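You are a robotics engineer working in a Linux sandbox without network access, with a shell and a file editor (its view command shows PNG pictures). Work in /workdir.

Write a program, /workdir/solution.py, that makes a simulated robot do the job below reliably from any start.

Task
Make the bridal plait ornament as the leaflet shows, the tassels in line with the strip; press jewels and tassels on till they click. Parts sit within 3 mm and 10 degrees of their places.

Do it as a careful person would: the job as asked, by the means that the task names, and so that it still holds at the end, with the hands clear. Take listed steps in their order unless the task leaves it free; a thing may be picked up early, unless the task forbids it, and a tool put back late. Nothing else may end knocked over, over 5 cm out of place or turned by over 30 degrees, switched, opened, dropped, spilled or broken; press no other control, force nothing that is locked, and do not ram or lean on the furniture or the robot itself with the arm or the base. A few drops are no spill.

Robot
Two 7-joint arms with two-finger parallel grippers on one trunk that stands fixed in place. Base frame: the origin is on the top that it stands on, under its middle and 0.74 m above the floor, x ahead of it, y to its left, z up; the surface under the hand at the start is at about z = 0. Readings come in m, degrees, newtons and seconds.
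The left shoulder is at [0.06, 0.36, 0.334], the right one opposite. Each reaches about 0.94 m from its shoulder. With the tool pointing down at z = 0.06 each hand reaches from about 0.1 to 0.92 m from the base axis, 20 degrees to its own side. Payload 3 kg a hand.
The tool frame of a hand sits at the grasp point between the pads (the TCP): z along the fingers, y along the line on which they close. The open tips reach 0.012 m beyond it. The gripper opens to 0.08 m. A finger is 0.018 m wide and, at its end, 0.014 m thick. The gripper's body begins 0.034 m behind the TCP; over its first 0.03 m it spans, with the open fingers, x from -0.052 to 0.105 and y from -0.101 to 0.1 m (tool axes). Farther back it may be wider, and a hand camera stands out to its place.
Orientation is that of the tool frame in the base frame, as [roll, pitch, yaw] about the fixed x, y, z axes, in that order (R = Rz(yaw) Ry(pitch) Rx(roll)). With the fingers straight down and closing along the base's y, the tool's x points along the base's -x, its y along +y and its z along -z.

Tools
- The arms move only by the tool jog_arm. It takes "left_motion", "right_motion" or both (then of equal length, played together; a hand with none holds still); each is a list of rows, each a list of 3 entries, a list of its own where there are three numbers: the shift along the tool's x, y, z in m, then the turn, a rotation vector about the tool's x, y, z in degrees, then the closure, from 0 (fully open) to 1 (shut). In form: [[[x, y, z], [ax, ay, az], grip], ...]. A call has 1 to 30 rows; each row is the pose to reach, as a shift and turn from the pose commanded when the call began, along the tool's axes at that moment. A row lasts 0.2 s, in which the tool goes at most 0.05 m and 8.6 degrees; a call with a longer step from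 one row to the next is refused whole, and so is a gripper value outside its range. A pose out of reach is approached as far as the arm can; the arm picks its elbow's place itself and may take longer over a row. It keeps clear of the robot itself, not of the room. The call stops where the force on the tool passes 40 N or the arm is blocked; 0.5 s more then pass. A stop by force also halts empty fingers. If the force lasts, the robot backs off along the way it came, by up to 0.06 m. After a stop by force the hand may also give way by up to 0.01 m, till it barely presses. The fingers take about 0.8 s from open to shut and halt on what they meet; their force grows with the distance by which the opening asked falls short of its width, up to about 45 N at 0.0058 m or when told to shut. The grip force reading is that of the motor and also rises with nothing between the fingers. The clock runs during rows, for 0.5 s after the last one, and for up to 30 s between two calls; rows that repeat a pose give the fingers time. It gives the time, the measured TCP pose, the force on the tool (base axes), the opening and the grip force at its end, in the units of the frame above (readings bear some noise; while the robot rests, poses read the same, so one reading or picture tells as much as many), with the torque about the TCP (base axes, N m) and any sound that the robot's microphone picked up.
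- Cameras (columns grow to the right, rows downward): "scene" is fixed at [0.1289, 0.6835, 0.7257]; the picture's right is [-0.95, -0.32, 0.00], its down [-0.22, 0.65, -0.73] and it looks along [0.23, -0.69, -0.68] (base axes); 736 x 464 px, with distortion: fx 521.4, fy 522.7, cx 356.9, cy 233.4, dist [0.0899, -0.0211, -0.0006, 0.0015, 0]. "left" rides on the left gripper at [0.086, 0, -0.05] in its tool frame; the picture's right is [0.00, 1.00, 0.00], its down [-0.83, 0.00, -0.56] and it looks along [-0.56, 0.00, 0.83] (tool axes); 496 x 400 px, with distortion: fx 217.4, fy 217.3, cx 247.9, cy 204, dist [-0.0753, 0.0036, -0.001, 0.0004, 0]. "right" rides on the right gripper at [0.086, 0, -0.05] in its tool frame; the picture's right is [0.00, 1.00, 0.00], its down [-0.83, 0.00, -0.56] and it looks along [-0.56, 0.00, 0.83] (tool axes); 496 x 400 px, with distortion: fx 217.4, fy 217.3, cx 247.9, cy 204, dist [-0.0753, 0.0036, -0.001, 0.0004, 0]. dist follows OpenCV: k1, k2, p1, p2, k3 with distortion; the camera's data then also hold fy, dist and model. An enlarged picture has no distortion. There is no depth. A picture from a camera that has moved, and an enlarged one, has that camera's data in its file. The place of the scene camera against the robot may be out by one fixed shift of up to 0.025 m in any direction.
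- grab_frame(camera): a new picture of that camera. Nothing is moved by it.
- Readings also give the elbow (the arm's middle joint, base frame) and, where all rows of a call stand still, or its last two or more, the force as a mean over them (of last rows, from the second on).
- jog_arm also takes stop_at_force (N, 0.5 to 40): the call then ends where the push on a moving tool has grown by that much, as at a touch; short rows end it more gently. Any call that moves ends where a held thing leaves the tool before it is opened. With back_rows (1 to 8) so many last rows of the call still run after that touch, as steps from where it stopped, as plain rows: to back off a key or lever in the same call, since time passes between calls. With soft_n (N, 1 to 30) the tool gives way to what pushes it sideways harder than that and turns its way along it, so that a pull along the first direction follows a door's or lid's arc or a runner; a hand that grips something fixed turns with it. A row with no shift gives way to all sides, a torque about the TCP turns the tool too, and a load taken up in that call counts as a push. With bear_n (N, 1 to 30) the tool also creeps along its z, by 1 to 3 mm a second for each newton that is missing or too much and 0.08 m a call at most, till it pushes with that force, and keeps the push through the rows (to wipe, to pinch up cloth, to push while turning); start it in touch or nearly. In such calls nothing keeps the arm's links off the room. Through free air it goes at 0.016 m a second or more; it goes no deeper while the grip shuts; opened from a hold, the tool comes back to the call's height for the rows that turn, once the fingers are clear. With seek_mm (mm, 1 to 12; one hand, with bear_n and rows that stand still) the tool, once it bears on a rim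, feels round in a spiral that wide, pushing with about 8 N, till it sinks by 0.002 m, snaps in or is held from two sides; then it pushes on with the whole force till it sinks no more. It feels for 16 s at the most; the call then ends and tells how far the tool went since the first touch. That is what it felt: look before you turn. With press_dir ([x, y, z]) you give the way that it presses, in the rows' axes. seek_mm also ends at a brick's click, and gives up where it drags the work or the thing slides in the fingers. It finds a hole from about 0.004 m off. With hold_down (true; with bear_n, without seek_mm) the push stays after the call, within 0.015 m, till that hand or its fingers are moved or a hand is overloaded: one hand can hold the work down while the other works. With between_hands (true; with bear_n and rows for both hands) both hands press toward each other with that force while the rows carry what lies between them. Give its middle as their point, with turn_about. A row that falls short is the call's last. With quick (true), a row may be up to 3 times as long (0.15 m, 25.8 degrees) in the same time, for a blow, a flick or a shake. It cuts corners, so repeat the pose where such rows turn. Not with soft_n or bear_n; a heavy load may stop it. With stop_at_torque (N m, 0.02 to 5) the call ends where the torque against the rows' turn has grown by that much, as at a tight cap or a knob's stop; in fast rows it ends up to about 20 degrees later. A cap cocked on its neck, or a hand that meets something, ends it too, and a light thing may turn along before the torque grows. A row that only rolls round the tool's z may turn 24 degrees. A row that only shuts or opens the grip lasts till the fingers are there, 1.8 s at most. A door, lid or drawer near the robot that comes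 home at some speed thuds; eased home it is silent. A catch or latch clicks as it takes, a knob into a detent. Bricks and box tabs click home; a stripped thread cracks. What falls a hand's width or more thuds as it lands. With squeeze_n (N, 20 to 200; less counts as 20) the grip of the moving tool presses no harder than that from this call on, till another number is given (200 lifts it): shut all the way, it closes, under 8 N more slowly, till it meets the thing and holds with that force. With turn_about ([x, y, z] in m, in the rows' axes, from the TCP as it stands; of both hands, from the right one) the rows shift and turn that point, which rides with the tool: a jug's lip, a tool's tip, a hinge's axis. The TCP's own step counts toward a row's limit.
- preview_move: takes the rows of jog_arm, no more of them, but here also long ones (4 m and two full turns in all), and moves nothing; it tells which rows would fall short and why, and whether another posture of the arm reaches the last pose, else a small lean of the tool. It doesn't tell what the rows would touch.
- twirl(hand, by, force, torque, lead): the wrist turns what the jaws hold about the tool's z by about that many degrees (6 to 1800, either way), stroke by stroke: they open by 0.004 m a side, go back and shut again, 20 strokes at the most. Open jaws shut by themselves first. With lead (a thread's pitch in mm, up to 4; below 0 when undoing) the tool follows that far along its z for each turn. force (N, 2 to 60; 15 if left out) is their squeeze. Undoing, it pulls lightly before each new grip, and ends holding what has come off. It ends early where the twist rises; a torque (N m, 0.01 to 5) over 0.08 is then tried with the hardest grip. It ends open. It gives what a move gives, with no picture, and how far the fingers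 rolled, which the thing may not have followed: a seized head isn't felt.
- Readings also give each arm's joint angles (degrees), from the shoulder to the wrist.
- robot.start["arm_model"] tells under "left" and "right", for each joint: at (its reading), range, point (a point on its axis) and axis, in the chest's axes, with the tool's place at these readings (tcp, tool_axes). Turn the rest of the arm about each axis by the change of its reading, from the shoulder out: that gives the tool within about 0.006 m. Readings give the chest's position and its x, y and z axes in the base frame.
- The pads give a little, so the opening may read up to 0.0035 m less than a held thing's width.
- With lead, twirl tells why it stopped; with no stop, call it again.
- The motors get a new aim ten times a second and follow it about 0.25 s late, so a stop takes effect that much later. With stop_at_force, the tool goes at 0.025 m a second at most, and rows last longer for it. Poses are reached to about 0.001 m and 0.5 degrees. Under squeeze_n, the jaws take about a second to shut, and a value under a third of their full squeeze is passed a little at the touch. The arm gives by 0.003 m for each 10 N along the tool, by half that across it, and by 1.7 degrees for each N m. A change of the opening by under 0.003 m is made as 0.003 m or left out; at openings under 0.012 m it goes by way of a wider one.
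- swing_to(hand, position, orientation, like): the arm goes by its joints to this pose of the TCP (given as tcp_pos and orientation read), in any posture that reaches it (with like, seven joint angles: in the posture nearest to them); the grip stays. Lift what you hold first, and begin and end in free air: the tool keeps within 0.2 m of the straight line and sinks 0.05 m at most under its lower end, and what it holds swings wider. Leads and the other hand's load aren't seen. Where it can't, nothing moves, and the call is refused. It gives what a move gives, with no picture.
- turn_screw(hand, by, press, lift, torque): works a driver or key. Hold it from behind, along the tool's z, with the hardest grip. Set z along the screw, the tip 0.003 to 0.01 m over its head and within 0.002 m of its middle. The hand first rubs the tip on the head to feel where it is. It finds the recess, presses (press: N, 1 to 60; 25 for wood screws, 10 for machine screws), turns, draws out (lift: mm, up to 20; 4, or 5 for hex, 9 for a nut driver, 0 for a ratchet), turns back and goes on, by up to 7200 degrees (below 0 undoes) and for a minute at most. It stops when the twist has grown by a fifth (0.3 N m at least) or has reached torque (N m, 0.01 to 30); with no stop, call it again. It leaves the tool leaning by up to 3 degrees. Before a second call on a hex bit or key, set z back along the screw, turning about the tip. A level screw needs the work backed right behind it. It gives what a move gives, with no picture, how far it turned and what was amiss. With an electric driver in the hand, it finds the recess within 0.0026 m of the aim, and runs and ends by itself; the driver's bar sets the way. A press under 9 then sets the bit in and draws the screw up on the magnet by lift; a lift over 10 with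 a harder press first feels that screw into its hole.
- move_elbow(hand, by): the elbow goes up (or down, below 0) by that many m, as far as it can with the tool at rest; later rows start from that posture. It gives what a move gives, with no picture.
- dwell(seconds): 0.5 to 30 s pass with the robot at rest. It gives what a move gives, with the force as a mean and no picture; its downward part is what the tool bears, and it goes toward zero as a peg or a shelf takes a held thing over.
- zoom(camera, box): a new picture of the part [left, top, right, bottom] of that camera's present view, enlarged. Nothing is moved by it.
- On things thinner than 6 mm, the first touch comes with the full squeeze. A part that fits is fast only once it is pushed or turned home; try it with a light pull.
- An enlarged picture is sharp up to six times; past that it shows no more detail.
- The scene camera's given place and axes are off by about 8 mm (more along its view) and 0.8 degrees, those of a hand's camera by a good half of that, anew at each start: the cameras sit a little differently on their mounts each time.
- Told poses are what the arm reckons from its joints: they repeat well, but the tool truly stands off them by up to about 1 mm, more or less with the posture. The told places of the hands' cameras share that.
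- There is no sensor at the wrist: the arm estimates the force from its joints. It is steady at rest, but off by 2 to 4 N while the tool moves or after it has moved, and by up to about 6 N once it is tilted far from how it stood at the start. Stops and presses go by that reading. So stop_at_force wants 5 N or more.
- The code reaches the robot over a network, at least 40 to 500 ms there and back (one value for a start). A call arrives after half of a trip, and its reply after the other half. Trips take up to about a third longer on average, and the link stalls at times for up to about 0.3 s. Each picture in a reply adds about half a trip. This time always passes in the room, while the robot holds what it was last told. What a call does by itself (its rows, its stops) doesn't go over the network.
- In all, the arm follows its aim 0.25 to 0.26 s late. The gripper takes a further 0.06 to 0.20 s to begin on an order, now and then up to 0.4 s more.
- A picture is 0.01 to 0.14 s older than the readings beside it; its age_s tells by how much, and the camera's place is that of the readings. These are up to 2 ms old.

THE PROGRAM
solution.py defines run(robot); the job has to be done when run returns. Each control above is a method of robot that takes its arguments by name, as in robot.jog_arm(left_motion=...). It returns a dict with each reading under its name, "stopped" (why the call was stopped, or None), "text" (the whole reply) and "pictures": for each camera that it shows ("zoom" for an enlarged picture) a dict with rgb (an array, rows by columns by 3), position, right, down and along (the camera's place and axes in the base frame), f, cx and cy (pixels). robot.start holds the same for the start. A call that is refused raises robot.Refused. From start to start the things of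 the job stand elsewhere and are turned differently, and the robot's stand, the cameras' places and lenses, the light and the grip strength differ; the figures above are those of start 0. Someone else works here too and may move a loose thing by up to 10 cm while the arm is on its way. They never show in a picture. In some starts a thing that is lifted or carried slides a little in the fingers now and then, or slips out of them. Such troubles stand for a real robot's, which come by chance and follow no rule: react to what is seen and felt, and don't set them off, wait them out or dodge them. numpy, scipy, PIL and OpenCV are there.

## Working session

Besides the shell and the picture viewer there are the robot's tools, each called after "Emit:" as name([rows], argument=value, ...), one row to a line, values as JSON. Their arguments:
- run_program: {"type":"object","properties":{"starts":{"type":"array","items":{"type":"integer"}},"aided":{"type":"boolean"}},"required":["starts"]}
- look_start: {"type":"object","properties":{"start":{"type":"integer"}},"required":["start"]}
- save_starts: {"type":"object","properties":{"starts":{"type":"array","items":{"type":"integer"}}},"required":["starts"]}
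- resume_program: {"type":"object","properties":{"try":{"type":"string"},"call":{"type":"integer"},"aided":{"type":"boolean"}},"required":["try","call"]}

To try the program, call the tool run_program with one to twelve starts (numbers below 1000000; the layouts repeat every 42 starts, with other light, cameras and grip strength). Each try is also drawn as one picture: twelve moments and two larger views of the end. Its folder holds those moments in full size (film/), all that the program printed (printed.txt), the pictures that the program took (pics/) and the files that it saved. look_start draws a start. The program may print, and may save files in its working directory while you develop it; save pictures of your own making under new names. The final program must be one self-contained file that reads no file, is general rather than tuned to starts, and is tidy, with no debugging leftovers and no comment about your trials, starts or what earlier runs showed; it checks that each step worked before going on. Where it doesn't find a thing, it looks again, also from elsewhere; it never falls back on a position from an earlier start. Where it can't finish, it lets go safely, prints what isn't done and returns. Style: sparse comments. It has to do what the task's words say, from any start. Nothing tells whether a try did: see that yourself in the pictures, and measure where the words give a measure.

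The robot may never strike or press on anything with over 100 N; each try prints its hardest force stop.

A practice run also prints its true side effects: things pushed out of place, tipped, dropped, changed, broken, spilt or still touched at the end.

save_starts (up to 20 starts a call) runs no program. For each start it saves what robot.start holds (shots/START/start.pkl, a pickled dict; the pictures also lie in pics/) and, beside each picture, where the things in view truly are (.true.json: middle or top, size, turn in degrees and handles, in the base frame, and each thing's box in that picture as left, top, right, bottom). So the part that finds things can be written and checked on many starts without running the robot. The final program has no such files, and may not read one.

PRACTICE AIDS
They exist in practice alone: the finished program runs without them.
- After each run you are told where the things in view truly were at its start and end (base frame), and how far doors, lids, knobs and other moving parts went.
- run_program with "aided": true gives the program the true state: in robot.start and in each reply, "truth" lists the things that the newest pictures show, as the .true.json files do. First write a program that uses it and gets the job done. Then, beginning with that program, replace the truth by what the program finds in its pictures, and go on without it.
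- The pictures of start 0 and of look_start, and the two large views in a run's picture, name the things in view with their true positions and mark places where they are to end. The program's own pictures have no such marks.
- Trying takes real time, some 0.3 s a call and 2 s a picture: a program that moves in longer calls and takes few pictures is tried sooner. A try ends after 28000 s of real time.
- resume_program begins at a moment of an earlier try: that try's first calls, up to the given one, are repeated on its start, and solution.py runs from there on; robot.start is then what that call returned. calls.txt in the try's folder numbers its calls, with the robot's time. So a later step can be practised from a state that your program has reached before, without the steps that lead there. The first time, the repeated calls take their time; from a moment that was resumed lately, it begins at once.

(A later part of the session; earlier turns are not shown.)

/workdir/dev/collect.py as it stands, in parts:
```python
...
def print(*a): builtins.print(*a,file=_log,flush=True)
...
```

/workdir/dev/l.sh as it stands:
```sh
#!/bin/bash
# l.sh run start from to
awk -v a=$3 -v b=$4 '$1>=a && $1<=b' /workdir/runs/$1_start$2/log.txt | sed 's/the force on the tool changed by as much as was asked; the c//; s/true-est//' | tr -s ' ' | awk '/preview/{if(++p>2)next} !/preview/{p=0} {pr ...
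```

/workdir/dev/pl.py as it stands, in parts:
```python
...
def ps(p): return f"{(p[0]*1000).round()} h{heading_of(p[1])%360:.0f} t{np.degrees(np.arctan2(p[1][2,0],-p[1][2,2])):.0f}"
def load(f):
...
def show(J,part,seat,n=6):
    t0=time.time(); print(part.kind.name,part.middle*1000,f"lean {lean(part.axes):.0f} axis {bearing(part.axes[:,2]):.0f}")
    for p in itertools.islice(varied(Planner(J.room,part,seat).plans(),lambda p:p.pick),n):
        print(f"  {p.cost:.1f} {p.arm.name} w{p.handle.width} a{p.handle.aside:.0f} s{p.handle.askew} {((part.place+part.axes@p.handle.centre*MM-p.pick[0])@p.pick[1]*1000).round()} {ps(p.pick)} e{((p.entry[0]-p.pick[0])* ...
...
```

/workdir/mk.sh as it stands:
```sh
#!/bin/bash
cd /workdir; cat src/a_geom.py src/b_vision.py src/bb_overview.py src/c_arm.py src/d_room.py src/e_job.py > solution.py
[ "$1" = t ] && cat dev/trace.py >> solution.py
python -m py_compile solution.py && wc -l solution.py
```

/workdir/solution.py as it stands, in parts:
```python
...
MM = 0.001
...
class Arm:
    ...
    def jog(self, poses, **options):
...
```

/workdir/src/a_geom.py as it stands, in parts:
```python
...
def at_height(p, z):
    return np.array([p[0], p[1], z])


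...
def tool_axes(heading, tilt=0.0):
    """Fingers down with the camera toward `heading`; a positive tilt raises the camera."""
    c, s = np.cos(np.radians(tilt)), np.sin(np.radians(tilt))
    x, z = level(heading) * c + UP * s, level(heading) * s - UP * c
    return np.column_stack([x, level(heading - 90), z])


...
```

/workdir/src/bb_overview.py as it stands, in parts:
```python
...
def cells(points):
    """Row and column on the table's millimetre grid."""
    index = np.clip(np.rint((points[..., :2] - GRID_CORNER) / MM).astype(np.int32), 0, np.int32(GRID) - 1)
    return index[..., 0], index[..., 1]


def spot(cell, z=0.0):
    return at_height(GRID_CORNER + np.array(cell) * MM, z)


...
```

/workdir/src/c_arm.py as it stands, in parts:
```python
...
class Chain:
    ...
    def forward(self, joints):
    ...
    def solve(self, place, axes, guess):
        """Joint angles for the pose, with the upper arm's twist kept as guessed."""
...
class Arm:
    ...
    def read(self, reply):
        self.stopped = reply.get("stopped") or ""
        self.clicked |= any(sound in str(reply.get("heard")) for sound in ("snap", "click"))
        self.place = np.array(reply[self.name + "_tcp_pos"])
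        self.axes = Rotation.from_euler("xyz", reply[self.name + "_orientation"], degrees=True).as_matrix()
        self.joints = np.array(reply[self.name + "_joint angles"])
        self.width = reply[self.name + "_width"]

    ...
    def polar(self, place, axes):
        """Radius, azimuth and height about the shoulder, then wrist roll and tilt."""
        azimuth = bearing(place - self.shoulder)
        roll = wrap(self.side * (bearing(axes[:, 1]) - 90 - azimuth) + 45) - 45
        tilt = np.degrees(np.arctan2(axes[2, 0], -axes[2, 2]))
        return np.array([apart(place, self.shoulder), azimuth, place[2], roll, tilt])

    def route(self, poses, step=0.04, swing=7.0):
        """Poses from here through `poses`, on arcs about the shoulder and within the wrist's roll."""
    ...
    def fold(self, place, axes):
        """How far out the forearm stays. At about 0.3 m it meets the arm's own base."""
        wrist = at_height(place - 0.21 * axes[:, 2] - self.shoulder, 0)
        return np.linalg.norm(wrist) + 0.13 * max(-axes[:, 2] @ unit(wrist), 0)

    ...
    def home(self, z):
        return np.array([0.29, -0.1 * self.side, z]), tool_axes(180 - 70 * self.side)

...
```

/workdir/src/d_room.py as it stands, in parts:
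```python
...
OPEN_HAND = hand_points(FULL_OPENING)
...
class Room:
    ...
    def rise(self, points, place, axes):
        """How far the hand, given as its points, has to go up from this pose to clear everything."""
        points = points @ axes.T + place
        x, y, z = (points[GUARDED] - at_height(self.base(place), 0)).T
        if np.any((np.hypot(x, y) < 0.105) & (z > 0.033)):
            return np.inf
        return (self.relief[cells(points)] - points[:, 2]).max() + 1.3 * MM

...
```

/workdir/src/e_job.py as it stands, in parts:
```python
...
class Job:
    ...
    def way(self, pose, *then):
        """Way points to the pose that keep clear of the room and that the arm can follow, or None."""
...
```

Emit:
run_program(starts=[2027,2028,2029,2030,2031,2032], aided=true)

```text
start 2027: the program ran to its end; ended at 729 s after 541 calls; force stops 0; side effects: none; picture: runs/048_start2027/film.png
truly, at the start (base frame, m): large bud wreath middle [0.448, -0.013, 0.028], turned -90.0 degrees; large bud wreath middle [0.448, 0.242, 0.028], turned -59.0 degrees; medium bud wreath middle [0.448, -0.183, 0.028], turned -28.0 degrees; medium bud wreath middle [0.448, 0.157, 0.028], turned 3.0 degrees; small bud wreath middle [0.448, -0.098, 0.028], turned 34.0 degrees; small bud wreath middle [0.448, 0.072, 0.028], turned 65.0 degrees; jewel middle [0.337, 0.163, 0.019], turned -50.0 degrees; jewel middle [0.172, 0.282, 0.007], turned 156.0 degrees; jewel middle [0.288, 0.032, 0.019], turned -100.0 degrees; jewel middle [0.272, -0.349, 0.019], turned -3.0 degrees; jewel middle [0.268, -0.171, 0.019], turned 13.0 degrees; jewel middle [0.181, 0.129, 0.007], turned -146.0 degrees; tassel middle [0.189, 0.022, 0.01], turned 91.0 degrees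; tassel middle [0.205, 0.223, 0.018], turned -156.0 degrees; tassel middle [0.265, 0.099, 0.022], turned -115.0 degrees; plait ornament leaflet middle [0.623, -0.013, 0.133], turned -92.0 degrees
truly, at the end (base frame, m): large bud wreath middle [0.353, -0.247, 0.025], turned -135.0 degrees; large bud wreath middle [0.353, -0.183, 0.025], turned -103.0 degrees; medium bud wreath middle [0.353, -0.123, 0.025], turned 1.0 degrees; medium bud wreath middle [0.353, -0.068, 0.025], turned -12.0 degrees; small bud wreath middle [0.353, -0.018, 0.025], turned 79.0 degrees; small bud wreath middle [0.354, 0.029, 0.025], turned 34.0 degrees; jewel middle [0.353, -0.247, 0.038], turned 9.0 degrees; jewel middle [0.353, -0.183, 0.038], turned -166.0 degrees; jewel middle [0.354, -0.018, 0.038], turned -115.0 degrees; jewel middle [0.353, -0.068, 0.038], turned 12.0 degrees; jewel middle [0.353, -0.123, 0.038], turned 28.0 degrees; jewel middle [0.354, 0.028, 0.038], turned -175.0 degrees; tassel middle [0.328, 0.098, 0.031], turned -90.0 degrees; tassel middle [0.38, 0.098, 0.031], turned -90.0 degrees; tassel middle [0.354, 0.128, 0.031], turned -90.0 degrees
The ornament is complete.

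start 2028: the program ran to its end; ended at 655 s after 456 calls; force stops 0; side effects: none; picture: runs/048_start2028/film.png
truly, at the start (base frame, m): large bud wreath middle [0.448, 0.087, 0.028], turned -90.0 degrees; large bud wreath middle [0.448, 0.342, 0.028], turned -59.0 degrees; medium bud wreath middle [0.448, -0.083, 0.028], turned -28.0 degrees; medium bud wreath middle [0.448, 0.257, 0.028], turned 3.0 degrees; small bud wreath middle [0.448, 0.002, 0.028], turned 34.0 degrees; small bud wreath middle [0.448, 0.172, 0.028], turned 65.0 degrees; jewel middle [0.198, -0.041, 0.007], turned 5.0 degrees; jewel middle [0.327, 0.345, 0.019], turned -99.0 degrees; jewel middle [0.45, -0.198, 0.019], turned 79.0 degrees; jewel middle [0.165, -0.184, 0.007], turned 5.0 degrees; jewel middle [0.167, 0.268, 0.007], turned 18.0 degrees; jewel middle [0.271, -0.06, 0.019], turned 29.0 degrees; tassel middle [0.265, 0.301, 0.022], turned 46.0 degrees; tassel middle [0.217, 0.209, 0.017], turned -38.0 degrees; tassel middle [0.266, 0.13, 0.022], turned 5.0 degrees; plait ornament leaflet middle [0.612, 0.078, 0.133], turned -90.0 degrees
truly, at the end (base frame, m): large bud wreath middle [0.353, -0.15, 0.025], turned -135.0 degrees; large bud wreath middle [0.353, -0.085, 0.025], turned -120.0 degrees; medium bud wreath middle [0.353, -0.026, 0.025], turned 17.0 degrees; medium bud wreath middle [0.353, 0.029, 0.025], turned 48.0 degrees; small bud wreath middle [0.353, 0.079, 0.025], turned 79.0 degrees; small bud wreath middle [0.353, 0.126, 0.025], turned 107.0 degrees; jewel middle [0.353, 0.079, 0.038], turned 65.0 degrees; jewel middle [0.353, -0.086, 0.038], turned -130.0 degrees; jewel middle [0.353, -0.026, 0.038], turned 80.0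 degrees; jewel middle [0.353, 0.029, 0.038], turned 35.0 degrees; jewel middle [0.352, -0.15, 0.038], turned -12.0 degrees; jewel middle [0.353, 0.125, 0.038], turned 43.0 degrees; tassel middle [0.379, 0.195, 0.031], turned -91.0 degrees; tassel middle [0.327, 0.195, 0.031], turned -91.0 degrees; tassel middle [0.354, 0.225, 0.031], turned -91.0 degrees
The ornament is complete.

start 2029: the program ran to its end; ended at 918 s after 552 calls; force stops 0; side effects: none; picture: runs/048_start2029/film.png
truly, at the start (base frame, m): large bud wreath middle [0.448, -0.013, 0.028], turned -90.0 degrees; large bud wreath middle [0.448, 0.242, 0.028], turned -59.0 degrees; medium bud wreath middle [0.448, -0.183, 0.028], turned -28.0 degrees; medium bud wreath middle [0.448, 0.157, 0.028], turned 3.0 degrees; small bud wreath middle [0.448, -0.098, 0.028], turned 34.0 degrees; small bud wreath middle [0.448, 0.072, 0.028], turned 65.0 degrees; jewel middle [0.184, -0.238, 0.007], turned 166.0 degrees; jewel middle [0.2, 0.279, 0.007], turned 67.0 degrees; jewel middle [0.184, -0.324, 0.007], turned -15.0 degrees; jewel middle [0.283, 0.001, 0.019], turned 171.0 degrees; jewel middle [0.34, -0.354, 0.019], turned -135.0 degrees; jewel middle [0.264, -0.261, 0.019], turned -150.0 degrees; tassel middle [0.346, 0.17, 0.022], turned 172.0 degrees; tassel middle [0.314, 0.267, 0.022], turned 51.0 degrees; tassel middle [0.18, 0.182, 0.01], turned -63.0 degrees; plait ornament leaflet middle [0.621, -0.044, 0.133], turned -89.0 degrees
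truly, at the end (base frame, m): large bud wreath middle [0.352, -0.246, 0.025], turned -135.0 degrees; large bud wreath middle [0.352, -0.182, 0.025], turned -102.0 degrees; medium bud wreath middle [0.353, -0.122, 0.025], turned 1.0 degrees; medium bud wreath middle [0.353, -0.068, 0.025], turned -13.0 degrees; small bud wreath middle [0.353, -0.017, 0.025], turned 64.0 degrees; small bud wreath middle [0.353, 0.029, 0.025], turned 34.0 degrees; jewel middle [0.353, -0.122, 0.038], turned -173.0 degrees; jewel middle [0.353, -0.182, 0.038], turned 127.0 degrees; jewel middle [0.353, -0.246, 0.038], turned -79.0 degrees; jewel middle [0.353, 0.029, 0.038], turned 171.0 degrees; jewel middle [0.353, -0.017, 0.038], turned -120.0 degrees; jewel middle [0.353, -0.067, 0.038], turned -158.0 degrees; tassel middle [0.354, 0.129, 0.031], turned -90.0 degrees; tassel middle [0.379, 0.099, 0.031], turned -90.0 degrees; tassel middle [0.327, 0.099, 0.031], turned -89.0 degrees
The ornament is complete.

start 2030: the program ran to its end; ended at 730 s after 539 calls; force stops 0; side effects: none; picture: runs/048_start2030/film.png
truly, at the start (base frame, m): large bud wreath middle [0.448, -0.013, 0.028], turned -90.0 degrees; large bud wreath middle [0.448, 0.242, 0.028], turned -59.0 degrees; medium bud wreath middle [0.448, -0.183, 0.028], turned -28.0 degrees; medium bud wreath middle [0.448, 0.157, 0.028], turned 3.0 degrees; small bud wreath middle [0.448, -0.098, 0.028], turned 34.0 degrees; small bud wreath middle [0.448, 0.072, 0.028], turned 65.0 degrees; jewel middle [0.27, -0.275, 0.019], turned -15.0 degrees; jewel middle [0.199, -0.177, 0.007], turned -156.0 degrees; jewel middle [0.301, -0.394, 0.007], turned 130.0 degrees; jewel middle [0.183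, -0.262, 0.007], turned 68.0 degrees; jewel middle [0.183, 0.061, 0.007], turned -132.0 degrees; jewel middle [0.225, 0.022, 0.019], turned 151.0 degrees; tassel middle [0.281, 0.205, 0.022], turned -12.0 degrees; tassel middle [0.161, -0.068, 0.01], turned -134.0 degrees; tassel middle [0.257, 0.133, 0.022], turned 57.0 degrees; plait ornament leaflet middle [0.624, -0.034, 0.133], turned -93.0 degrees
truly, at the end (base frame, m): large bud wreath middle [0.354, -0.246, 0.025], turned -135.0 degrees; large bud wreath middle [0.354, -0.182, 0.025], turned -105.0 degrees; medium bud wreath middle [0.354, -0.122, 0.025], turned 18.0 degrees; medium bud wreath middle [0.354, -0.067, 0.025], turned 19.0 degrees; small bud wreath middle [0.354, -0.017, 0.025], turned 80.0 degrees; small bud wreath middle [0.354, 0.029, 0.025], turned 35.0 degrees; jewel middle [0.354, -0.017, 0.038], turned 1.0 degrees; jewel middle [0.354, -0.067, 0.038], turned -110.0 degrees; jewel middle [0.354, -0.246, 0.038], turned -135.0 degrees; jewel middle [0.354, -0.182, 0.038], turned 86.0 degrees; jewel middle [0.354, -0.122, 0.038], turned 130.0 degrees; jewel middle [0.354, 0.029, 0.038], turned 152.0 degrees; tassel middle [0.327, 0.099, 0.031], turned -90.0 degrees; tassel middle [0.379, 0.099, 0.031], turned -90.0 degrees; tassel middle [0.353, 0.129, 0.031], turned -89.0 degrees
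The ornament is complete.

start 2031: the program ran to its end; ended at 914 s after 550 calls; force stops 0; side effects: none; picture: runs/048_start2031/film.png
truly, at the start (base frame, m): large bud wreath middle [0.448, -0.113, 0.028], turned -90.0 degrees; large bud wreath middle [0.448, 0.142, 0.028], turned -59.0 degrees; medium bud wreath middle [0.448, -0.283, 0.028], turned -28.0 degrees; medium bud wreath middle [0.448, 0.057, 0.028], turned 3.0 degrees; small bud wreath middle [0.448, -0.198, 0.028], turned 34.0 degrees; small bud wreath middle [0.448, -0.028, 0.028], turned 65.0 degrees; jewel middle [0.263, -0.482, 0.007], turned -56.0 degrees; jewel middle [0.198, -0.276, 0.007], turned -133.0 degrees; jewel middle [0.264, -0.246, 0.019], turned 52.0 degrees; jewel middle [0.2, -0.179, 0.007], turned 48.0 degrees; jewel middle [0.313, 0.063, 0.019], turned 3.0 degrees; jewel middle [0.34, -0.435, 0.019], turned 58.0 degrees; tassel middle [0.17, 0.16, 0.01], turned 94.0 degrees; tassel middle [0.235, 0.047, 0.022], turned 147.0 degrees; tassel middle [0.525, 0.19, 0.01], turned -88.0 degrees; plait ornament leaflet middle [0.611, -0.098, 0.133], turned -92.0 degrees
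truly, at the end (base frame, m): large bud wreath middle [0.354, -0.347, 0.025], turned -118.0 degrees; large bud wreath middle [0.353, -0.283, 0.025], turned -110.0 degrees; medium bud wreath middle [0.353, -0.223, 0.025], turned -73.0 degrees; medium bud wreath middle [0.353, -0.169, 0.025], turned -27.0 degrees; small bud wreath middle [0.353, -0.118, 0.025], turned 79.0 degrees; small bud wreath middle [0.353, -0.072, 0.025], turned 111.0 degrees; jewel middle [0.354, -0.347, 0.038], turned -11.0 degrees; jewel middle [0.353, -0.168, 0.038], turned -79.0 degrees; jewel middle [0.353, -0.118, 0.038], turned 6.0 degrees; jewel middle [0.352, -0.072, 0.038], turned 121.0 degrees; jewel middle [0.353, -0.223, 0.038], turned -12.0 degrees; jewel middle [0.353, -0.283, 0.038], turned 17.0 degrees; tassel middle [0.327, -0.002, 0.031], turned -91.0 degrees; tassel middle [0.352, 0.028, 0.031], turned -90.0 degrees; tassel middle [0.525, 0.19, 0.01], turned -88.0 degrees; silk kerchief middle [0.363, 0.359, 0.026], its own corners [[0.255, 0.34, 0.064], [0.275, 0.455, 0.0], [0.503, 0.321, 0.001], [0.413, 0.235, 0.036]], 27% lying open
Not done: tassel 3

start 2032: the program ran to its end; ended at 870 s after 573 calls; force stops 0; side effects: none; picture: runs/048_start2032/film.png
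truly, at the start (base frame, m): large bud wreath middle [0.398, 0.037, 0.028], turned -90.0 degrees; large bud wreath middle [0.398, 0.292, 0.028], turned -59.0 degrees; medium bud wreath middle [0.398, -0.133, 0.028], turned -28.0 degrees; medium bud wreath middle [0.398, 0.207, 0.028], turned 3.0 degrees; small bud wreath middle [0.398, -0.048, 0.028], turned 34.0 degrees; small bud wreath middle [0.398, 0.122, 0.028], turned 65.0 degrees; jewel middle [0.238, 0.231, 0.019], turned 152.0 degrees; jewel middle [0.128, -0.089, 0.007], turned -75.0 degrees; jewel middle [0.232, -0.287, 0.019], turned 124.0 degrees; jewel middle [0.151, 0.048, 0.007], turned 144.0 degrees; jewel middle [0.119, -0.255, 0.007], turned 56.0 degrees; jewel middle [0.177, -0.353, 0.01], turned 132.0 degrees; tassel middle [0.306, 0.226, 0.022], turned -30.0 degrees; tassel middle [0.13, -0.039, 0.01], turned 17.0 degrees; tassel middle [0.184, 0.324, 0.022], turned 123.0 degrees; silk kerchief middle [0.313, 0.509, 0.026], its own corners [[0.205, 0.49, 0.064], [0.225, 0.605, 0.0], [0.453, 0.471, 0.001], [0.363, 0.385, 0.036]], 27% lying open
truly, at the end (base frame, m): large bud wreath middle [0.303, -0.197, 0.025], turned -120.0 degrees; large bud wreath middle [0.303, -0.133, 0.025], turned -103.0 degrees; medium bud wreath middle [0.303, -0.073, 0.025], turned 1.0 degrees; medium bud wreath middle [0.303, -0.018, 0.025], turned -13.0 degrees; small bud wreath middle [0.303, 0.032, 0.025], turned 4.0 degrees; small bud wreath middle [0.303, 0.078, 0.025], turned 79.0 degrees; jewel middle [0.303, 0.032, 0.038], turned 122.0 degrees; jewel middle [0.303, -0.018, 0.038], turned -30.0 degrees; jewel middle [0.303, -0.073, 0.038], turned 154.0 degrees; jewel middle [0.303, 0.078, 0.038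], turned 84.0 degrees; jewel middle [0.303, -0.197, 0.038], turned 90.0 degrees; jewel middle [0.303, -0.133, 0.038], turned -142.0 degrees; tassel middle [0.303, 0.178, 0.031], turned -90.0 degrees; tassel middle [0.277, 0.148, 0.031], turned -89.0 degrees; tassel middle [0.329, 0.148, 0.031], turned -89.0 degrees
The ornament is complete.
```

```bash
cd /workdir && python dev/sum.py 048 500 | grep -v "| stops=.$"; df -h . | tail -1
```

```text
##### 048_start2027 541  729 END real 640 cpu 54 MB 520 []
  orange wreath 5 | 214:LOC[-1.8, -0.6, -0.0] 0/0
  white wreath 6 | 240:LOC[-1.8, -0.8, -0.0] 0/0
  red jewel 4 | 325:slide[-1.7, -1.2, -0.5]t0
  green jewel 5 | 345:relay(w20 t-30>-25); stops=3
  tassel 2 | 441:relay(w13.5 t0>0)
  tassel 3 | 479:LOC[1.3, -0.7, 2.0] 164/14; 505:relay(w20 t0>-15)
##### 048_start2028 456  655 END real 585 cpu 38 MB 522 []
  tassel 2 | 394:relay(w13.5 t0>-15); stops=3
##### 048_start2029 552  918 END real 753 cpu 55 MB 520 []
  red jewel 4 | 332:relay(w20 t-33>52); 347:relay(w20 t-15>52); stops=3
  green jewel 5 | 388:relay(w20 t-33>52); 403:relay(w20 t-15>52); 420:relay(w20 t0>0)
  tassel 3 | 543:slide[0.0, -2.2, 0.8]t3
##### 048_start2030 539  730 END real 632 cpu 54 MB 522 []
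  red jewel 4 | 336:relay(w20 t52>-33); 352:relay(w20 t42>-25)
  red jewel 6 | 411:relay(w20 t-33>52); 428:relay(w20 t0>52)
##### 048_start2031 550  913 END real 792 cpu 78 MB 520 ['tassel 3']
  orange wreath 5 | 204:Slipped stopped in row 6 (left hand): the held thing left the tool; th
  green jewel 1 | 262:slide[1.7, -0.2, -0.6]t0; 267:Obstructed no click; stops=8; fits=2
  red jewel 2 | 304:Lost the jewel is not where it was
  red jewel 4 | 351:Hemmed no view of the jewel; 361:relay(w20 t30>30); 368:Slipped stopped in row 1 (left hand): the held thing left the tool; th; stops=3
  red jewel 6 | 432:relay(w20 t30>30)
  tassel 3 | 530:Setback no free way; 535:Setback no free way; 540:Setback no free way; 545:Setback no free way; 550:Setback no free way; 550:Setback no free way; 550:Setback no free way; 550:Setback no free way; 550:Setback no free way; 550:Setback no free way; 550:Setback no free way; 550:Setback no free way; 550:Setback no free way; 550:Setback no free way; 550:Setback no free way; 550:Setback no free way; 550:Setback no free way; 550:Setback no free way; 550:Setback no free way; 550:Setback no free way; 
##### 048_start2032 573  869 END real 750 cpu 55 MB 520 []
  green jewel 5 | 355:LOC[-1.1, 0.5, -1.8] 97/90; 359:relay(w20 t46>-33); 367:Mishap stopped in row 28 (right hand): the arm was blocked (forearm on; stops=3
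  red jewel 6 | 423:relay(w20 t52>52)
  tassel 3 | 515:relay(w20 t-30>-25); 539:relay(w20 t0>0); stops=3
/dev/vda        252G  5.9G   76G   8% /
```

```bash
cd /workdir && dev/l.sh 048 2031 80 90 | cut -c1-290; dev/l.sh 048 2031 195 215 | cut -c1-170; dev/l.sh 048 2031 248 290 | cut -c1-170;  dev/l.sh 048 2031 345 376 | cut -c1-170; dev/l.sh 048 2031 515 541 | cut -c1-220; echo; dev/l.sh 048 2032 355 385 | cut -c1-200; echo; dev/l.sh 048 2027 475 506 | cut -c1-200
```

```text
 90 107 cal right [ 3.3 -3.4 1.7 0.4 0.3 0. ] [ 353. -190. 0.] 89.86
 90 107 stock ww(448,-284)1.20 wp(450,58)1.15 ww(449,-113)1.13 wo(450,143)1.08 ww(448,-199)1.07 tN(527,194)1.00 tN(172,161)1.00 tN(239,47)0.98 jr(262,-486)0.96 jg(340,-438)0.96 wo(449,-28)0.
 90 107 == orange wreath on stud 1 (real 76 cpu 8)
197 278 loc l orange [448.1 142. 22. ] lean 0 yaw 2 | [-0.1 -0. -0. ] tilt 0 yaw -59.0
197 278 take 2.3 w56 a0 s0 [448. 142. 31.] h120 t0 -> FIT [ 352.5 -285.5 32.7] h60 t0
203 287 holding True w52.8
204 290 stop the held thing left the tool; the commanded pose is now the [447.8 141.8 61.6] [0.3, 1.5, 0.7]
204 290 SETBACK Slipped stopped in row 6 (left hand): the held thing left the tool; the commanded pose is now the measured one | [-0.1 -0. -0. ] tilt 0 yaw -59.0
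205 290 holding True w52.5
207 292 holding True w52.8
211 303 pin origin [ 353. -189.8]
213 308 release [ 353.6 -284.5 33.3] h60 t0 j[ 58. 52. 10. 85. -11. 44. -49.]
252 360 loc l green [ 199.1 -178.7 0. ] lean 0 yaw -12 | [ 0.9 -0.3 -0.2] tilt 0 yaw 48.0
253 360 take 1.0 w20 a0 s0 [ 199.1 -178.7 13.7] h345 t0 -> FIT [354.2 -73.7 44.5] h75 t0
257 370 width 20.2 held [-0. -0. 13.2] pitch -0.0 yaw -3 j[ 57. 28. 17. 125. -17. 29. -108.]
260 374 pin origin [ 352.1 -190.5]
262 376 slide(tool) [ 1.7 -0.2 -0.6] tilt 0/0 yaw 138.0
263 380 stop [352.8 -75.3 45.5] [-0.4, -1.2, 4.2]
264 384 stop [352.5 -75. 44.3] [1.4, -1.3, 0.7]
265 389 stop [353.1 -75.1 42.7] [-0.1, -1.4, 2.0]
266 395 stop [352.9 -75. 42.6] [-0.8, 0.5, 5.8]
267 401 stop [352.9 -75.3 42.6] [0.1, 0.0, 5.0]
267 401 SETBACK Obstructed no click | [ -1.1 -97.3 -0.2] tilt 0 yaw -133.0
271 408 release [270.3 -75.3 25.2] h60 t0 j[ 61. 26. 3. 138. -5. 15. -52.]
279 415 stock tN(527,194)1.00 tN(172,161)1.00 tN(239,47)0.98 jr(262,-486)0.96 jg(340,-438)0.96 jr(315,63)0.91 jr(264,-247)0.91 jg(198,-277)0.87 jg(270,-75)1.00
284 424 loc l green [275.6 -72.9 12. ] lean 0 yaw 65 | [-0.6 -0.1 -0.2] tilt 0 yaw 124.0
285 424 take 0.6 w20 a0 s0 [275.6 -72.9 25.7] h105 t0 -> FIT [352.4 -74.3 44.5] h105 t0
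289 433 width 20.2 held [ 0. 0. 13.5] pitch 0.1 yaw 40 j[ 64. 19. -1. 140. 1. 21. -12.]
345 526 pin origin [ 352.8 -187.3]
347 528 slide(tool) [ 1.2 -0.6 -1. ] tilt 0/0 yaw -78.0
348 532 stop [ 354.4 -166.4 47.6] [-0.7, 1.4, 0.9]
349 536 heard snap
349 536 stop [ 353.5 -166.4 44.9] [-0.2, 4.3, 1.9]
349 536 release [ 353.5 -166.4 44.9] h75 t-15 j[ 55. 34. 6. 120. 26. 16. -69.]
351 540 == red jewel on stud 4 (real 482 cpu 34)
351 540 SETBACK Hemmed no view of the jewel | [ 1.4 4.1 -2. ] tilt 0 yaw -56.0
357 555 loc l green [ 340. -434.7 12. ] lean 0 yaw -2 | [ 0. -0.3 -0.2] tilt 0 yaw 58.0
361 561 loc l green [ 339.8 -434.7 12. ] lean 0 yaw -2 | [ 0.2 -0.3 -0.2] tilt 0 yaw 58.0
361 561 take 8.3 w20 a0 s0 [ 338.2 -431.7 28.5] h300 t30 -> RELAY [ 268.3 -247. 29. ] h300 t30
365 570 width 20.2 held [-5.4 0. 16.5] pitch 30.0 yaw -62 j[ 72. 63. -2. 68. -12. 20. -158.]
368 574 stop the held thing left the tool; the commanded pose is now the [ 268.6 -246.8 52.9] [-1.2, -0.3, 0.0]
368 574 SETBACK Slipped stopped in row 1 (left hand): the held thing left the tool; the commanded pose is now the measured one | [ 0. -0.2 -43.2] tilt 0 yaw 58.0
368 574 holding False w13.1
375 585 stock tN(527,194)1.00 tN(172,161)1.00 tN(239,47)0.98 jr(262,-486)0.96 jr(315,63)0.91 jg(280,-244)0.99
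515 857 stop [326.7 -28.7 37.6] [-1.7, 0.6, 2.6]
516 857 straight h269.8 | [ 0.2 -0.4 -0.1] tilt 1 yaw -91.0
517 861 heard snap
517 861 stop [326.3 -27.8 34.4] [-0.2, 0.5, -0.3]
517 861 release [326.3 -27.8 34.4] h270 t0 j[ 64. 20. -10. 149. 17. 12. -51.]
519 865 == tassel 3 (real 742 cpu 54)
530 886 loc l None [526.2 162.5 0. ] lean 0 yaw 91 | [-0.5 -0.1 -0.6] tilt 1 yaw -88.0
530 886 SETBACK Setback no free way | [-0.5 -0.1 -0.6] tilt 1 yaw -88.0
535 893 loc l None [526.4 162.5 0. ] lean 0 yaw 92 | [-0.6 -0.1 -0.6] tilt 1 yaw -88.0
535 893 SETBACK Setback no free way | [-0.6 -0.1 -0.6] tilt 1 yaw -88.0
540 900 loc l None [525.9 162.4 0. ] lean 0 yaw 91 | [-0.3 0. -0.6] tilt 1 yaw -88.0
540 900 SETBACK Setback no free way | [-0.3 0. -0.6] tilt 1 yaw -88.0

355 499 loc r None [ 172.8 -358.4 12.8] lean 97 yaw -54 | [-1.1 0.5 -1.8] tilt 90 yaw 132.0
358 504 loc r None [ 172.3 -358. 11.8] lean 98 yaw -55 | [-0.5 0.1 -0.8] tilt 90 yaw 132.0
359 504 take 18.1 w20 a28 s0 [ 197.4 -372.5 16.4] h218 t46 -> RELAY [ 382.4 -254.2 28.6] h300 t-33
364 515 width 19.7 held [ 4. -0. 10.7] pitch -52.2 yaw -121 j[ 5. 1. 10. 172. -22. 53. -3.]
367 529 stop the arm was blocked (forearm on something outside); the comm [ 391.6 -166.4 73. ] [1.6, -0.8, 0.3]
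367 529 SETBACK Mishap stopped in row 28 (right hand): the arm was blocked (forearm on something outside); the commanded pose is now | [-27.9 13.6 -56.5] tilt 90 yaw 132.0
371 537 release [233.8 -49.6 27.8] h0 t-25 j[ 11. 24. 39. 152. 10. 26. -140.]
380 547 stock tN(125,-38)0.97 tN(303,226)0.96 tN(185,322)0.96 jr(117,-254)0.94 jN(230,-50)1.00

479 628 loc r None [176.4 213. 19.2] lean 164 yaw 24 | [ 1.3 -0.7 2. ] tilt 14 yaw -156.0
490 647 loc l None [183.7 211.5 1.4] lean 15 yaw 25 | [-0.4 0.1 0.1] tilt 14 yaw -156.0
502 669 loc r None [181.7 212.2 1.2] lean 15 yaw 24 | [ 1.5 -0.2 0.2] tilt 14 yaw -156.0
505 673 loc r None [181.6 212.4 1.2] lean 14 yaw 24 | [ 1.6 -0.4 0.3] tilt 14 yaw -156.0
505 673 take 10.7 w20 a0 s0 [225.4 232.9 29.8] h24 t0 -> RELAY [292.8 238.1 29.1] h30 t-15
```

```bash
cd /workdir && cat dev/pl.py; ls runs/048_start2032 runs/048_start2032/film runs/048_start2031; grep -n "Mishap" runs/0[34]*/log.txt | cut -c1-190
```

```text
exec(open('/workdir/dev/lib.py').read())
KINDS=(JEWEL,TASSEL,SMALL,MEDIUM,LARGE)
def mkpart(p):
    k=min((k for k in KINDS if k.name==p[0]),key=lambda k:abs(k.shape.radius-p[1])); return Part(k,p[2],p[3]+p[4]@k.shape.middle,p[4],p[5])
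def ps(p): return f"{(p[0]*1000).round()} h{heading_of(p[1])%360:.0f} t{np.degrees(np.arctan2(p[1][2,0],-p[1][2,2])):.0f}"
def load(f):
    d=pickle.load(open(f,'rb')); J=Job(SimpleNamespace(start=pickle.load(open('/workdir/shots/0/start.pkl','rb')))); R=J.room
    R.tall=np.float32(d['tall']); R.cloth=np.float32(d.get('cloth',0*R.tall)); R.origin,R.heading=d['strip']; R.loose=[mkpart(p) for p in d['loose']]
    for s,p in zip(R.seats,d['seats']): s.part=p and mkpart(p)
    J.part=next((q for q,p in zip(R.loose,d['loose']) if p[6]),None); J.held=d['held']
    for a in J.arms:
        a.parked=a.name!=d['arm']; a.reaches=lambda *a:True
        if not a.parked: a.aim=d['aim']; J.arm=a
    R.refresh(); return J,R.seats[d['seat']]
def show(J,part,seat,n=6):
    t0=time.time(); print(part.kind.name,part.middle*1000,f"lean {lean(part.axes):.0f} axis {bearing(part.axes[:,2]):.0f}")
    for p in itertools.islice(varied(Planner(J.room,part,seat).plans(),lambda p:p.pick),n):
        print(f"  {p.cost:.1f} {p.arm.name} w{p.handle.width} a{p.handle.aside:.0f} s{p.handle.askew} {((part.place+part.axes@p.handle.centre*MM-p.pick[0])@p.pick[1]*1000).round()} {ps(p.pick)} e{((p.entry[0]-p.pick[0])*1000).round()} -> {p.fits} {ps(p.drop)} {time.time()-t0:.1f}s")
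if sys.argv[0].endswith('pl.py'):
    for r in sys.argv[1:]:
        J,seat=load(sorted(glob.glob(f'/workdir/runs/{r}*.pkl'))[0]); show(J,J.part,seat)
runs/048_start2031:
calls.txt
dump267.pkl
dump351.pkl
dump530.pkl
dump535.pkl
dump540.pkl
dump545.pkl
film
film.png
log.txt
pics
printed.txt
solution.py
trace.pkl

runs/048_start2032:
calls.txt
dump367.pkl
film
film.png
log.txt
pics
printed.txt
solution.py
trace.pkl

runs/048_start2032/film:
00_0s.png
01_36s.png
02_79s.png
03_104s.png
04_149s.png
05_210s.png
06_294s.png
07_410s.png
08_563s.png
09_659s.png
10_775s.png
11_870s.png
runs/032_start13/log.txt:68:271  325   SETBACK Mishap stopped in row 25 (right hand): the arm was blocked (hand on something outside); the commanded pose is now the | true-est [-1.2  8.2 10.
runs/032_start13/log.txt:71:280  340   SETBACK Mishap stopped in row 25 (right hand): the arm was blocked; the commanded pose is now the measured one | true-est [-1.2  8.2 10. ] tilt 0 yaw -
runs/032_start13/log.txt:74:288  356   SETBACK Mishap stopped in row 25 (right hand): the arm was blocked; the commanded pose is now the measured one | true-est [-1.2  8.2 10. ] tilt 0 yaw -
runs/032_start17/log.txt:149:451  656   SETBACK Mishap stopped in row 2 (right hand): the arm was blocked (arm near the robot's body); the commanded pose is now the  | true-est [ -0.5   0.9 
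runs/037_start7/log.txt:70:369  518   SETBACK Mishap the stud is not in sight | true-est [-96.1 112.3  -3. ] tilt 0 yaw -12.0
runs/037_start7/log.txt:77:397  578   SETBACK Mishap the stud is not in sight | true-est [-96.4 354.7  19. ] tilt 0 yaw -12.0
runs/037_start7/log.txt:123:552  826   SETBACK Mishap stopped in row 5 (left hand): the force on the tool passed its limit at 40 N (the readings are from after the  | true-est [ 0.9  0.5 -0.
runs/037_start7/log.txt:144:625  949   SETBACK Mishap the stud is not in sight | true-est [ -4.1 -85.5  -0.2] tilt 0 yaw -91.0
runs/037_start7/log.txt:150:649  988   SETBACK Mishap the stud is not in sight | true-est [ 52.4 -57.8  46.8] tilt 0 yaw -144.0
runs/039_start24/log.txt:158:467  584   SETBACK Mishap stopped in row 6 (right hand): the arm was blocked (arm near the robot's body); the commanded pose is now the  | true-est [-0.4 -0.7 -0
runs/039_start5/log.txt:140:432  547   SETBACK Mishap the stud is not in sight | true-est [ -21.4 -132.9    8.4] tilt 0 yaw -89.0
runs/041_start33/log.txt:48:219  294   SETBACK Mishap stopped in row 14 (right hand): the arm was blocked (forearm on something outside); the commanded pose is now  | true-est [-0.3 -0.  -0.
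runs/041_start33/log.txt:52:229  308   SETBACK Mishap stopped in row 14 (right hand): the arm was blocked (forearm on something outside); the commanded pose is now  | true-est [-0.4 -0.3  2.
runs/048_start2032/log.txt:105:367  529   SETBACK Mishap stopped in row 28 (right hand): the arm was blocked (forearm on something outside); the commanded pose is now  | true-est [-27.9  13.
```

```bash
cd /workdir && cat > /tmp/m.py <<'E'
import sys; sys.argv=['x']
exec(open('dev/pl.py').read())
J,seat=load('runs/048_start2032/dump367.pkl'); a=J.arm; print(ps(a.aim), a.fold(*a.aim), a.polar(*a.aim))
for tw in (0,20,40,60):
    j=a.chain.solve(*a.aim,[20,20,tw,130,0,30,-100]); P,_,_=a.chain.forward(j); print(j.round(),(P[[3,4,5,6]]*1000).round().tolist())
t=J.room.tall; ii=np.argwhere((t>0)&(t<0.3)); print(spot(ii.min(0)),spot(ii.max(0)))
print([round(float(t[cells(np.array([x,0.0]))]),3) for x in np.arange(.44,.65,.02)])
a.aim=(np.array([.1974,-.3725,.072]),tool_axes(218,46))
w=J.way((np.array([.3824,-.2542,.0526]),tool_axes(300,-33))); print([ps(p) for p in w])
J,seat=load('runs/048_start2031/dump530.pkl'); a=J.arm; print(ps(a.aim), a.fold(*a.aim), a.polar(*a.aim)); show(J,J.part,seat); print(J.way(a.home(.2)))
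t=J.room.tall; ii=np.argwhere((t>0)&(t<0.3)); print(spot(ii.min(0)),spot(ii.max(0)))
for p in a.route([(at_height(a.aim[0],.13),a.aim[1]),a.home(.2)]): print(ps(p),round(J.room.rise(OPEN_HAND,*p),3))
E
python /tmp/m.py; grep -h leaflet -A12 shots/16/pics/*scene.true.json | tr -d ' \n' | cut -c1-400
```

```text
[ 392. -166.   73.] h300 t-25 0.40457408064512923 [  0.38  30.27   0.07 -90.11 -24.5 ]
[  27.   10.    0.  152.   54.   31. -144.] [[181.0, -299.0, 631.0], [357.0, -211.0, 291.0], [357.0, -211.0, 291.0], [412.0, -202.0, 164.0]]
[   6.   10.   20.  153.   49.   28. -141.] [[190.0, -318.0, 631.0], [355.0, -216.0, 289.0], [355.0, -216.0, 289.0], [412.0, -202.0, 164.0]]
[ -15.   13.   40.  154.   42.   25. -136.] [[200.0, -343.0, 629.0], [352.0, -222.0, 287.0], [352.0, -222.0, 287.0], [412.0, -202.0, 164.0]]
[ -40.   20.   60.  156.   21.   20. -121.] [[219.0, -399.0, 617.0], [348.0, -244.0, 280.0], [348.0, -244.0, 280.0], [412.0, -202.0, 164.0]]
[ 0.47 -0.2   0.  ] [0.67 0.24 0.  ]
[0.0, 0.0, 0.039, 0.094, 0.15, 0.206, 0.261, 0.27, 0.27, 0.27, 0.27]
['[ 197. -372.  130.] h218 t46', '[ 274. -379.  130.] h218 t46', '[290. 100. 130.] h218 t0', '[290. 100. 130.] h300 t0', '[ 382. -254.  130.] h300 t-33', '[ 382. -254.  130.] h300 t-33', '[ 382. -254.   53.] h300 t-33']
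[528. 168.  71.] h347 t0 0.5060342942276579 [   0.51  -22.27    0.07 -170.73    0.  ]
tassel [525.47 190.08  10.6 ] lean 0 axis 0
  2.8 left w13.5 a0 s0 [-0. -0.  7.] [526. 164.  16.] h91 t-15 e[ 0.  0. 26.] -> True [378. -27.  36.] h90 t-15 0.0s
  8.8 left w20 a0 s0 [0. 0. 7.] [525. 205.  17.] h91 t0 e[ 0.  0. 26.] -> False [390. 164.  30.] h90 t0 0.6s
  10.5 left w13.5 a0 s0 [ 0. -0.  8.] [526. 165.  16.] h91 t-25 e[ 0.  0. 26.] -> False [ 258. -171.   29.] h60 t-25 1.0s
  12.1 right w68.5 a0 s0 [-0.  0.  7.] [522. 190.  17.] h1 t30 e[ 0.  0. 26.] -> False [386. 150.  29.] h0 t30 1.3s
  12.1 right w20 a0 s0 [ 3. -0.  7.] [525. 209.  16.] h271 t15 e[ 0.  0. 26.] -> False [390. 169.  28.] h270 t15 1.3s
  11.8 right w68.5 a0 s0 [-0.  0.  7.] [523. 190.  16.] h181 t-25 e[ 0.  0. 26.] -> False [387. 150.  29.] h180 t-25 1.4s
None
[ 0.5  -0.33  0.  ] [0.7  0.12 0.  ]
[528. 168. 100.] h347 t0 -0.051
[528. 168. 130.] h347 t0 -0.08
[521. 150. 134.] h354 t0 0.085
[512. 131. 138.] h1 t0 0.081
[503. 113. 142.] h8 t0 0.068
[493.  95. 146.] h14 t0 0.038
[483.  78. 149.] h21 t0 0.004
[472.  61. 153.] h28 t0 -0.039
[460.  45. 157.] h35 t0 -0.087
[447.  29. 161.] h42 t0 -0.135
[434.  13. 165.] h48 t0 -0.139
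[420.  -2. 169.] h55 t0 -0.128
[406. -16. 173.] h62 t0 -0.117
[391. -30. 177.] h69 t0 -0.121
[375. -43. 181.] h76 t0 -0.127
[359. -56. 184.] h83 t0 -0.159
[343. -68. 188.] h89 t0 -0.163
[325. -79. 192.] h96 t0 -0.149
[308. -90. 196.] h103 t0 -0.139
[ 290. -100.  200.] h110 t0 -0.157
{"time_s":0.0,"things":[{"name":"largebudwreath","centre":[0.398,0.037,0.028],"size":[0.057,0.057,0.012],"yaw":-90.0,"tilt":0,"foot_top_z":[0.022,0.034],"box":[333,200,365,226]},{"name":"largebudwreath","centre":[0.398,0.292,0.028],"size":[0.057,0.057,0.012],"yaw":-59.0,"tilt":0,"foot_top_z":[0.022,0.034],"box":[242,301,280,335]},{"name":"mediumbudwreath","centre":[0.398,-0.133,0.028],"size":[0.04
```

```bash
cd /workdir && sed -n '362,370p' runs/048_start2032/calls.txt && ./mk.sh && cat >> solution.py <<'E'

def run(robot):
    import pickle
    np.set_printoptions(suppress=True,precision=3)
    r=robot.jog_arm(right_motion=[[[0,0,0],[0,0,0],1-13/80]])
    a=Arm.__new__(Arm); a.robot=robot; a.name='right'; a.side=-1; a.shoulder=np.array([.06,-.36,.334]); a.opening=.013; a.clicked=False; a.read(r); a.aim=a.pose
    P=lambda x,y,z,h,t:(np.array([x,y,z])*MM,tool_axes(h,t))
    path=a.route([P(197,-372,130,218,46),P(274,-379,130,218,46),P(290,100,130,218,0),P(290,100,130,300,0),P(382,-254,130,300,-33)],.025)
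    print(a.place,a.joints)
    path=a.route([P(197,-372,72,218,46),P(274,-379,72,218,46),P(290,100,72,218,0),P(290,100,72,300,0),P(382,-254,72,300,-33)],.025)
    for i in range(0,len(path),5):
        try: a.jog(path[i:i+5])
        except Setback as e: print(e); robot.grab_frame(camera='scene'); print(a.place,a.joints); break
        print(i+5,a.place,a.joints)
E
```

```text
362 511.2 s jog_arm
363 512.8 s jog_arm
364 514.9 s jog_arm
365 515.4 s preview_move
366 522.1 s jog_arm
367 529.2 s jog_arm
368 529.6 s preview_move
369 532.6 s jog_arm
370 534.4 s move_elbow
1667 solution.py
```

Emit:
resume_program(try="048_start2032", call=365)

```text
start 2032: the program ran to its end; ended at 539 s after 14 calls; force stops 0; side effects: jade jewel6 is still touched; pressed on wallx- with the arm or base; picture: runs/049_start2032/film.png
truly, at the start (base frame, m): large bud wreath middle [0.398, 0.037, 0.028], turned -90.0 degrees; large bud wreath middle [0.398, 0.292, 0.028], turned -59.0 degrees; medium bud wreath middle [0.398, -0.133, 0.028], turned -28.0 degrees; medium bud wreath middle [0.398, 0.207, 0.028], turned 3.0 degrees; small bud wreath middle [0.398, -0.048, 0.028], turned 34.0 degrees; small bud wreath middle [0.398, 0.122, 0.028], turned 65.0 degrees; jewel middle [0.238, 0.231, 0.019], turned 152.0 degrees; jewel middle [0.128, -0.089, 0.007], turned -75.0 degrees; jewel middle [0.232, -0.287, 0.019], turned 124.0 degrees; jewel middle [0.151, 0.048, 0.007], turned 144.0 degrees; jewel middle [0.119, -0.255, 0.007], turned 56.0 degrees; jewel middle [0.177, -0.353, 0.01], turned 132.0 degrees; tassel middle [0.306, 0.226, 0.022], turned -30.0 degrees; tassel middle [0.13, -0.039, 0.01], turned 17.0 degrees; tassel middle [0.184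, 0.324, 0.022], turned 123.0 degrees; silk kerchief middle [0.313, 0.509, 0.026], its own corners [[0.205, 0.49, 0.064], [0.225, 0.605, 0.0], [0.453, 0.471, 0.001], [0.363, 0.385, 0.036]], 27% lying open
truly, at the end (base frame, m): large bud wreath middle [0.304, -0.198, 0.025], turned -120.0 degrees; large bud wreath middle [0.304, -0.134, 0.025], turned -103.0 degrees; medium bud wreath middle [0.304, -0.074, 0.025], turned 1.0 degrees; medium bud wreath middle [0.303, -0.019, 0.025], turned -13.0 degrees; small bud wreath middle [0.304, 0.032, 0.025], turned 4.0 degrees; small bud wreath middle [0.304, 0.077, 0.025], turned 79.0 degrees; jewel middle [0.304, 0.031, 0.038], turned 122.0 degrees; jewel middle [0.304, -0.019, 0.038], turned -30.0 degrees; jewel middle [0.304, -0.074, 0.038], turned 154.0 degrees; jewel middle [0.304, 0.077, 0.038], turned 84.0 degrees; jewel middle [0.119, -0.255, 0.007], turned 56.0 degrees; jewel middle [0.389, -0.16, 0.069], turned -130.0 degrees; tassel middle [0.306, 0.226, 0.022], turned -30.0 degrees; tassel middle [0.13, -0.039, 0.01], turned 17.0 degrees; tassel middle [0.184, 0.324, 0.022], turned 123.0 degrees; plait strip middle [0.304, -0.039, 0.025], turned -90.0 degrees
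[ 0.207 -0.365  0.072] [  4.8   0.9   9.6 171.6 -21.8  53.1  -3.4]
5 [ 0.274 -0.379  0.072] [  2.    7.    6.4 161.1 -25.6  56.7  -6.4]
10 [ 0.327 -0.326  0.072] [  4.2   8.7   9.7 155.1 -19.3  53.5  -7. ]
15 [ 0.364 -0.253  0.072] [  7.6  10.8  14.  149.9 -13.5  49.2  -4.4]
20 [ 0.38  -0.163  0.072] [ 12.4  13.6  18.7 145.5  -9.4  43.3   1.6]
25 [ 0.369 -0.063  0.073] [ 19.4  17.   22.5 141.4  -9.1  36.2  11.8]
30 [0.329 0.04  0.073] [ 30.6  21.1  23.1 136.7 -13.8  29.3  27.2]
35 [0.291 0.1   0.073] [ 37.3  24.1  23.5 133.3 -21.5  25.7  27. ]
40 [0.29  0.1   0.073] [ 30.8  25.6  29.5 132.9 -27.6  27.1  -2.7]
45 [0.291 0.1   0.073] [ 24.4  27.6  35.5 132.3 -33.9  28.8 -32.6]
50 [0.354 0.001 0.073] [ -1.1  24.7  43.6 144.2 -26.3  17.5 -55.2]
55 [ 0.388 -0.102  0.072] [-34.4  28.6  58.2 152.2 -21.4  15.8 -78.2]
stopped in row 5 (right hand): the arm was blocked (forearm on something outside); the commanded pose is now the measured one
[ 0.391 -0.164  0.075] [-53.2  31.1  65.6 155.9 -15.2  19.6 -96.2]
```

```bash
cd /workdir && ./mk.sh t; ls runs/049_start2032/pics | tail -3; cp runs/049_start2032/pics/*scene.png dev/t.png 2>/dev/null || cp $(ls runs/049_start2032/pics/*scene.png | tail -1) dev/t.png; cat > /tmp/m.py <<'E'
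import sys; sys.argv=['x']
exec(open('dev/pl.py').read())
J,seat=load('runs/048_start2032/dump367.pkl'); a=J.arm
for j in ([-53.2,31.1,65.6,155.9,-15.2,19.6,-96.2],[-34.4,28.6,58.2,152.2,-21.4,15.8,-78.2]):
    P,H,_=a.chain.forward(np.array(j)); print(P.round(3),H[3])
print(J.room.origin)
E
python /tmp/m.py
```

```text
1733 solution.py
425_scene.json
425_scene.png
[[ 0.06 -0.36  0.33]
 [ 0.06 -0.36  0.33]
 [ 0.16 -0.49  0.6 ]
 [ 0.23 -0.47  0.59]
 [ 0.36 -0.28  0.27]
 [ 0.36 -0.28  0.27]
 [ 0.41 -0.2   0.17]
 [ 0.39 -0.16  0.07]] [-0.14  0.87  0.47]
[[ 0.06 -0.36  0.33]
 [ 0.06 -0.36  0.33]
 [ 0.18 -0.45  0.61]
 [ 0.26 -0.41  0.59]
 [ 0.35 -0.22  0.26]
 [ 0.35 -0.22  0.26]
 [ 0.4  -0.13  0.17]
 [ 0.39 -0.1   0.07]] [-0.32  0.86  0.41]
[ 0.3  -0.04  0.  ]
```

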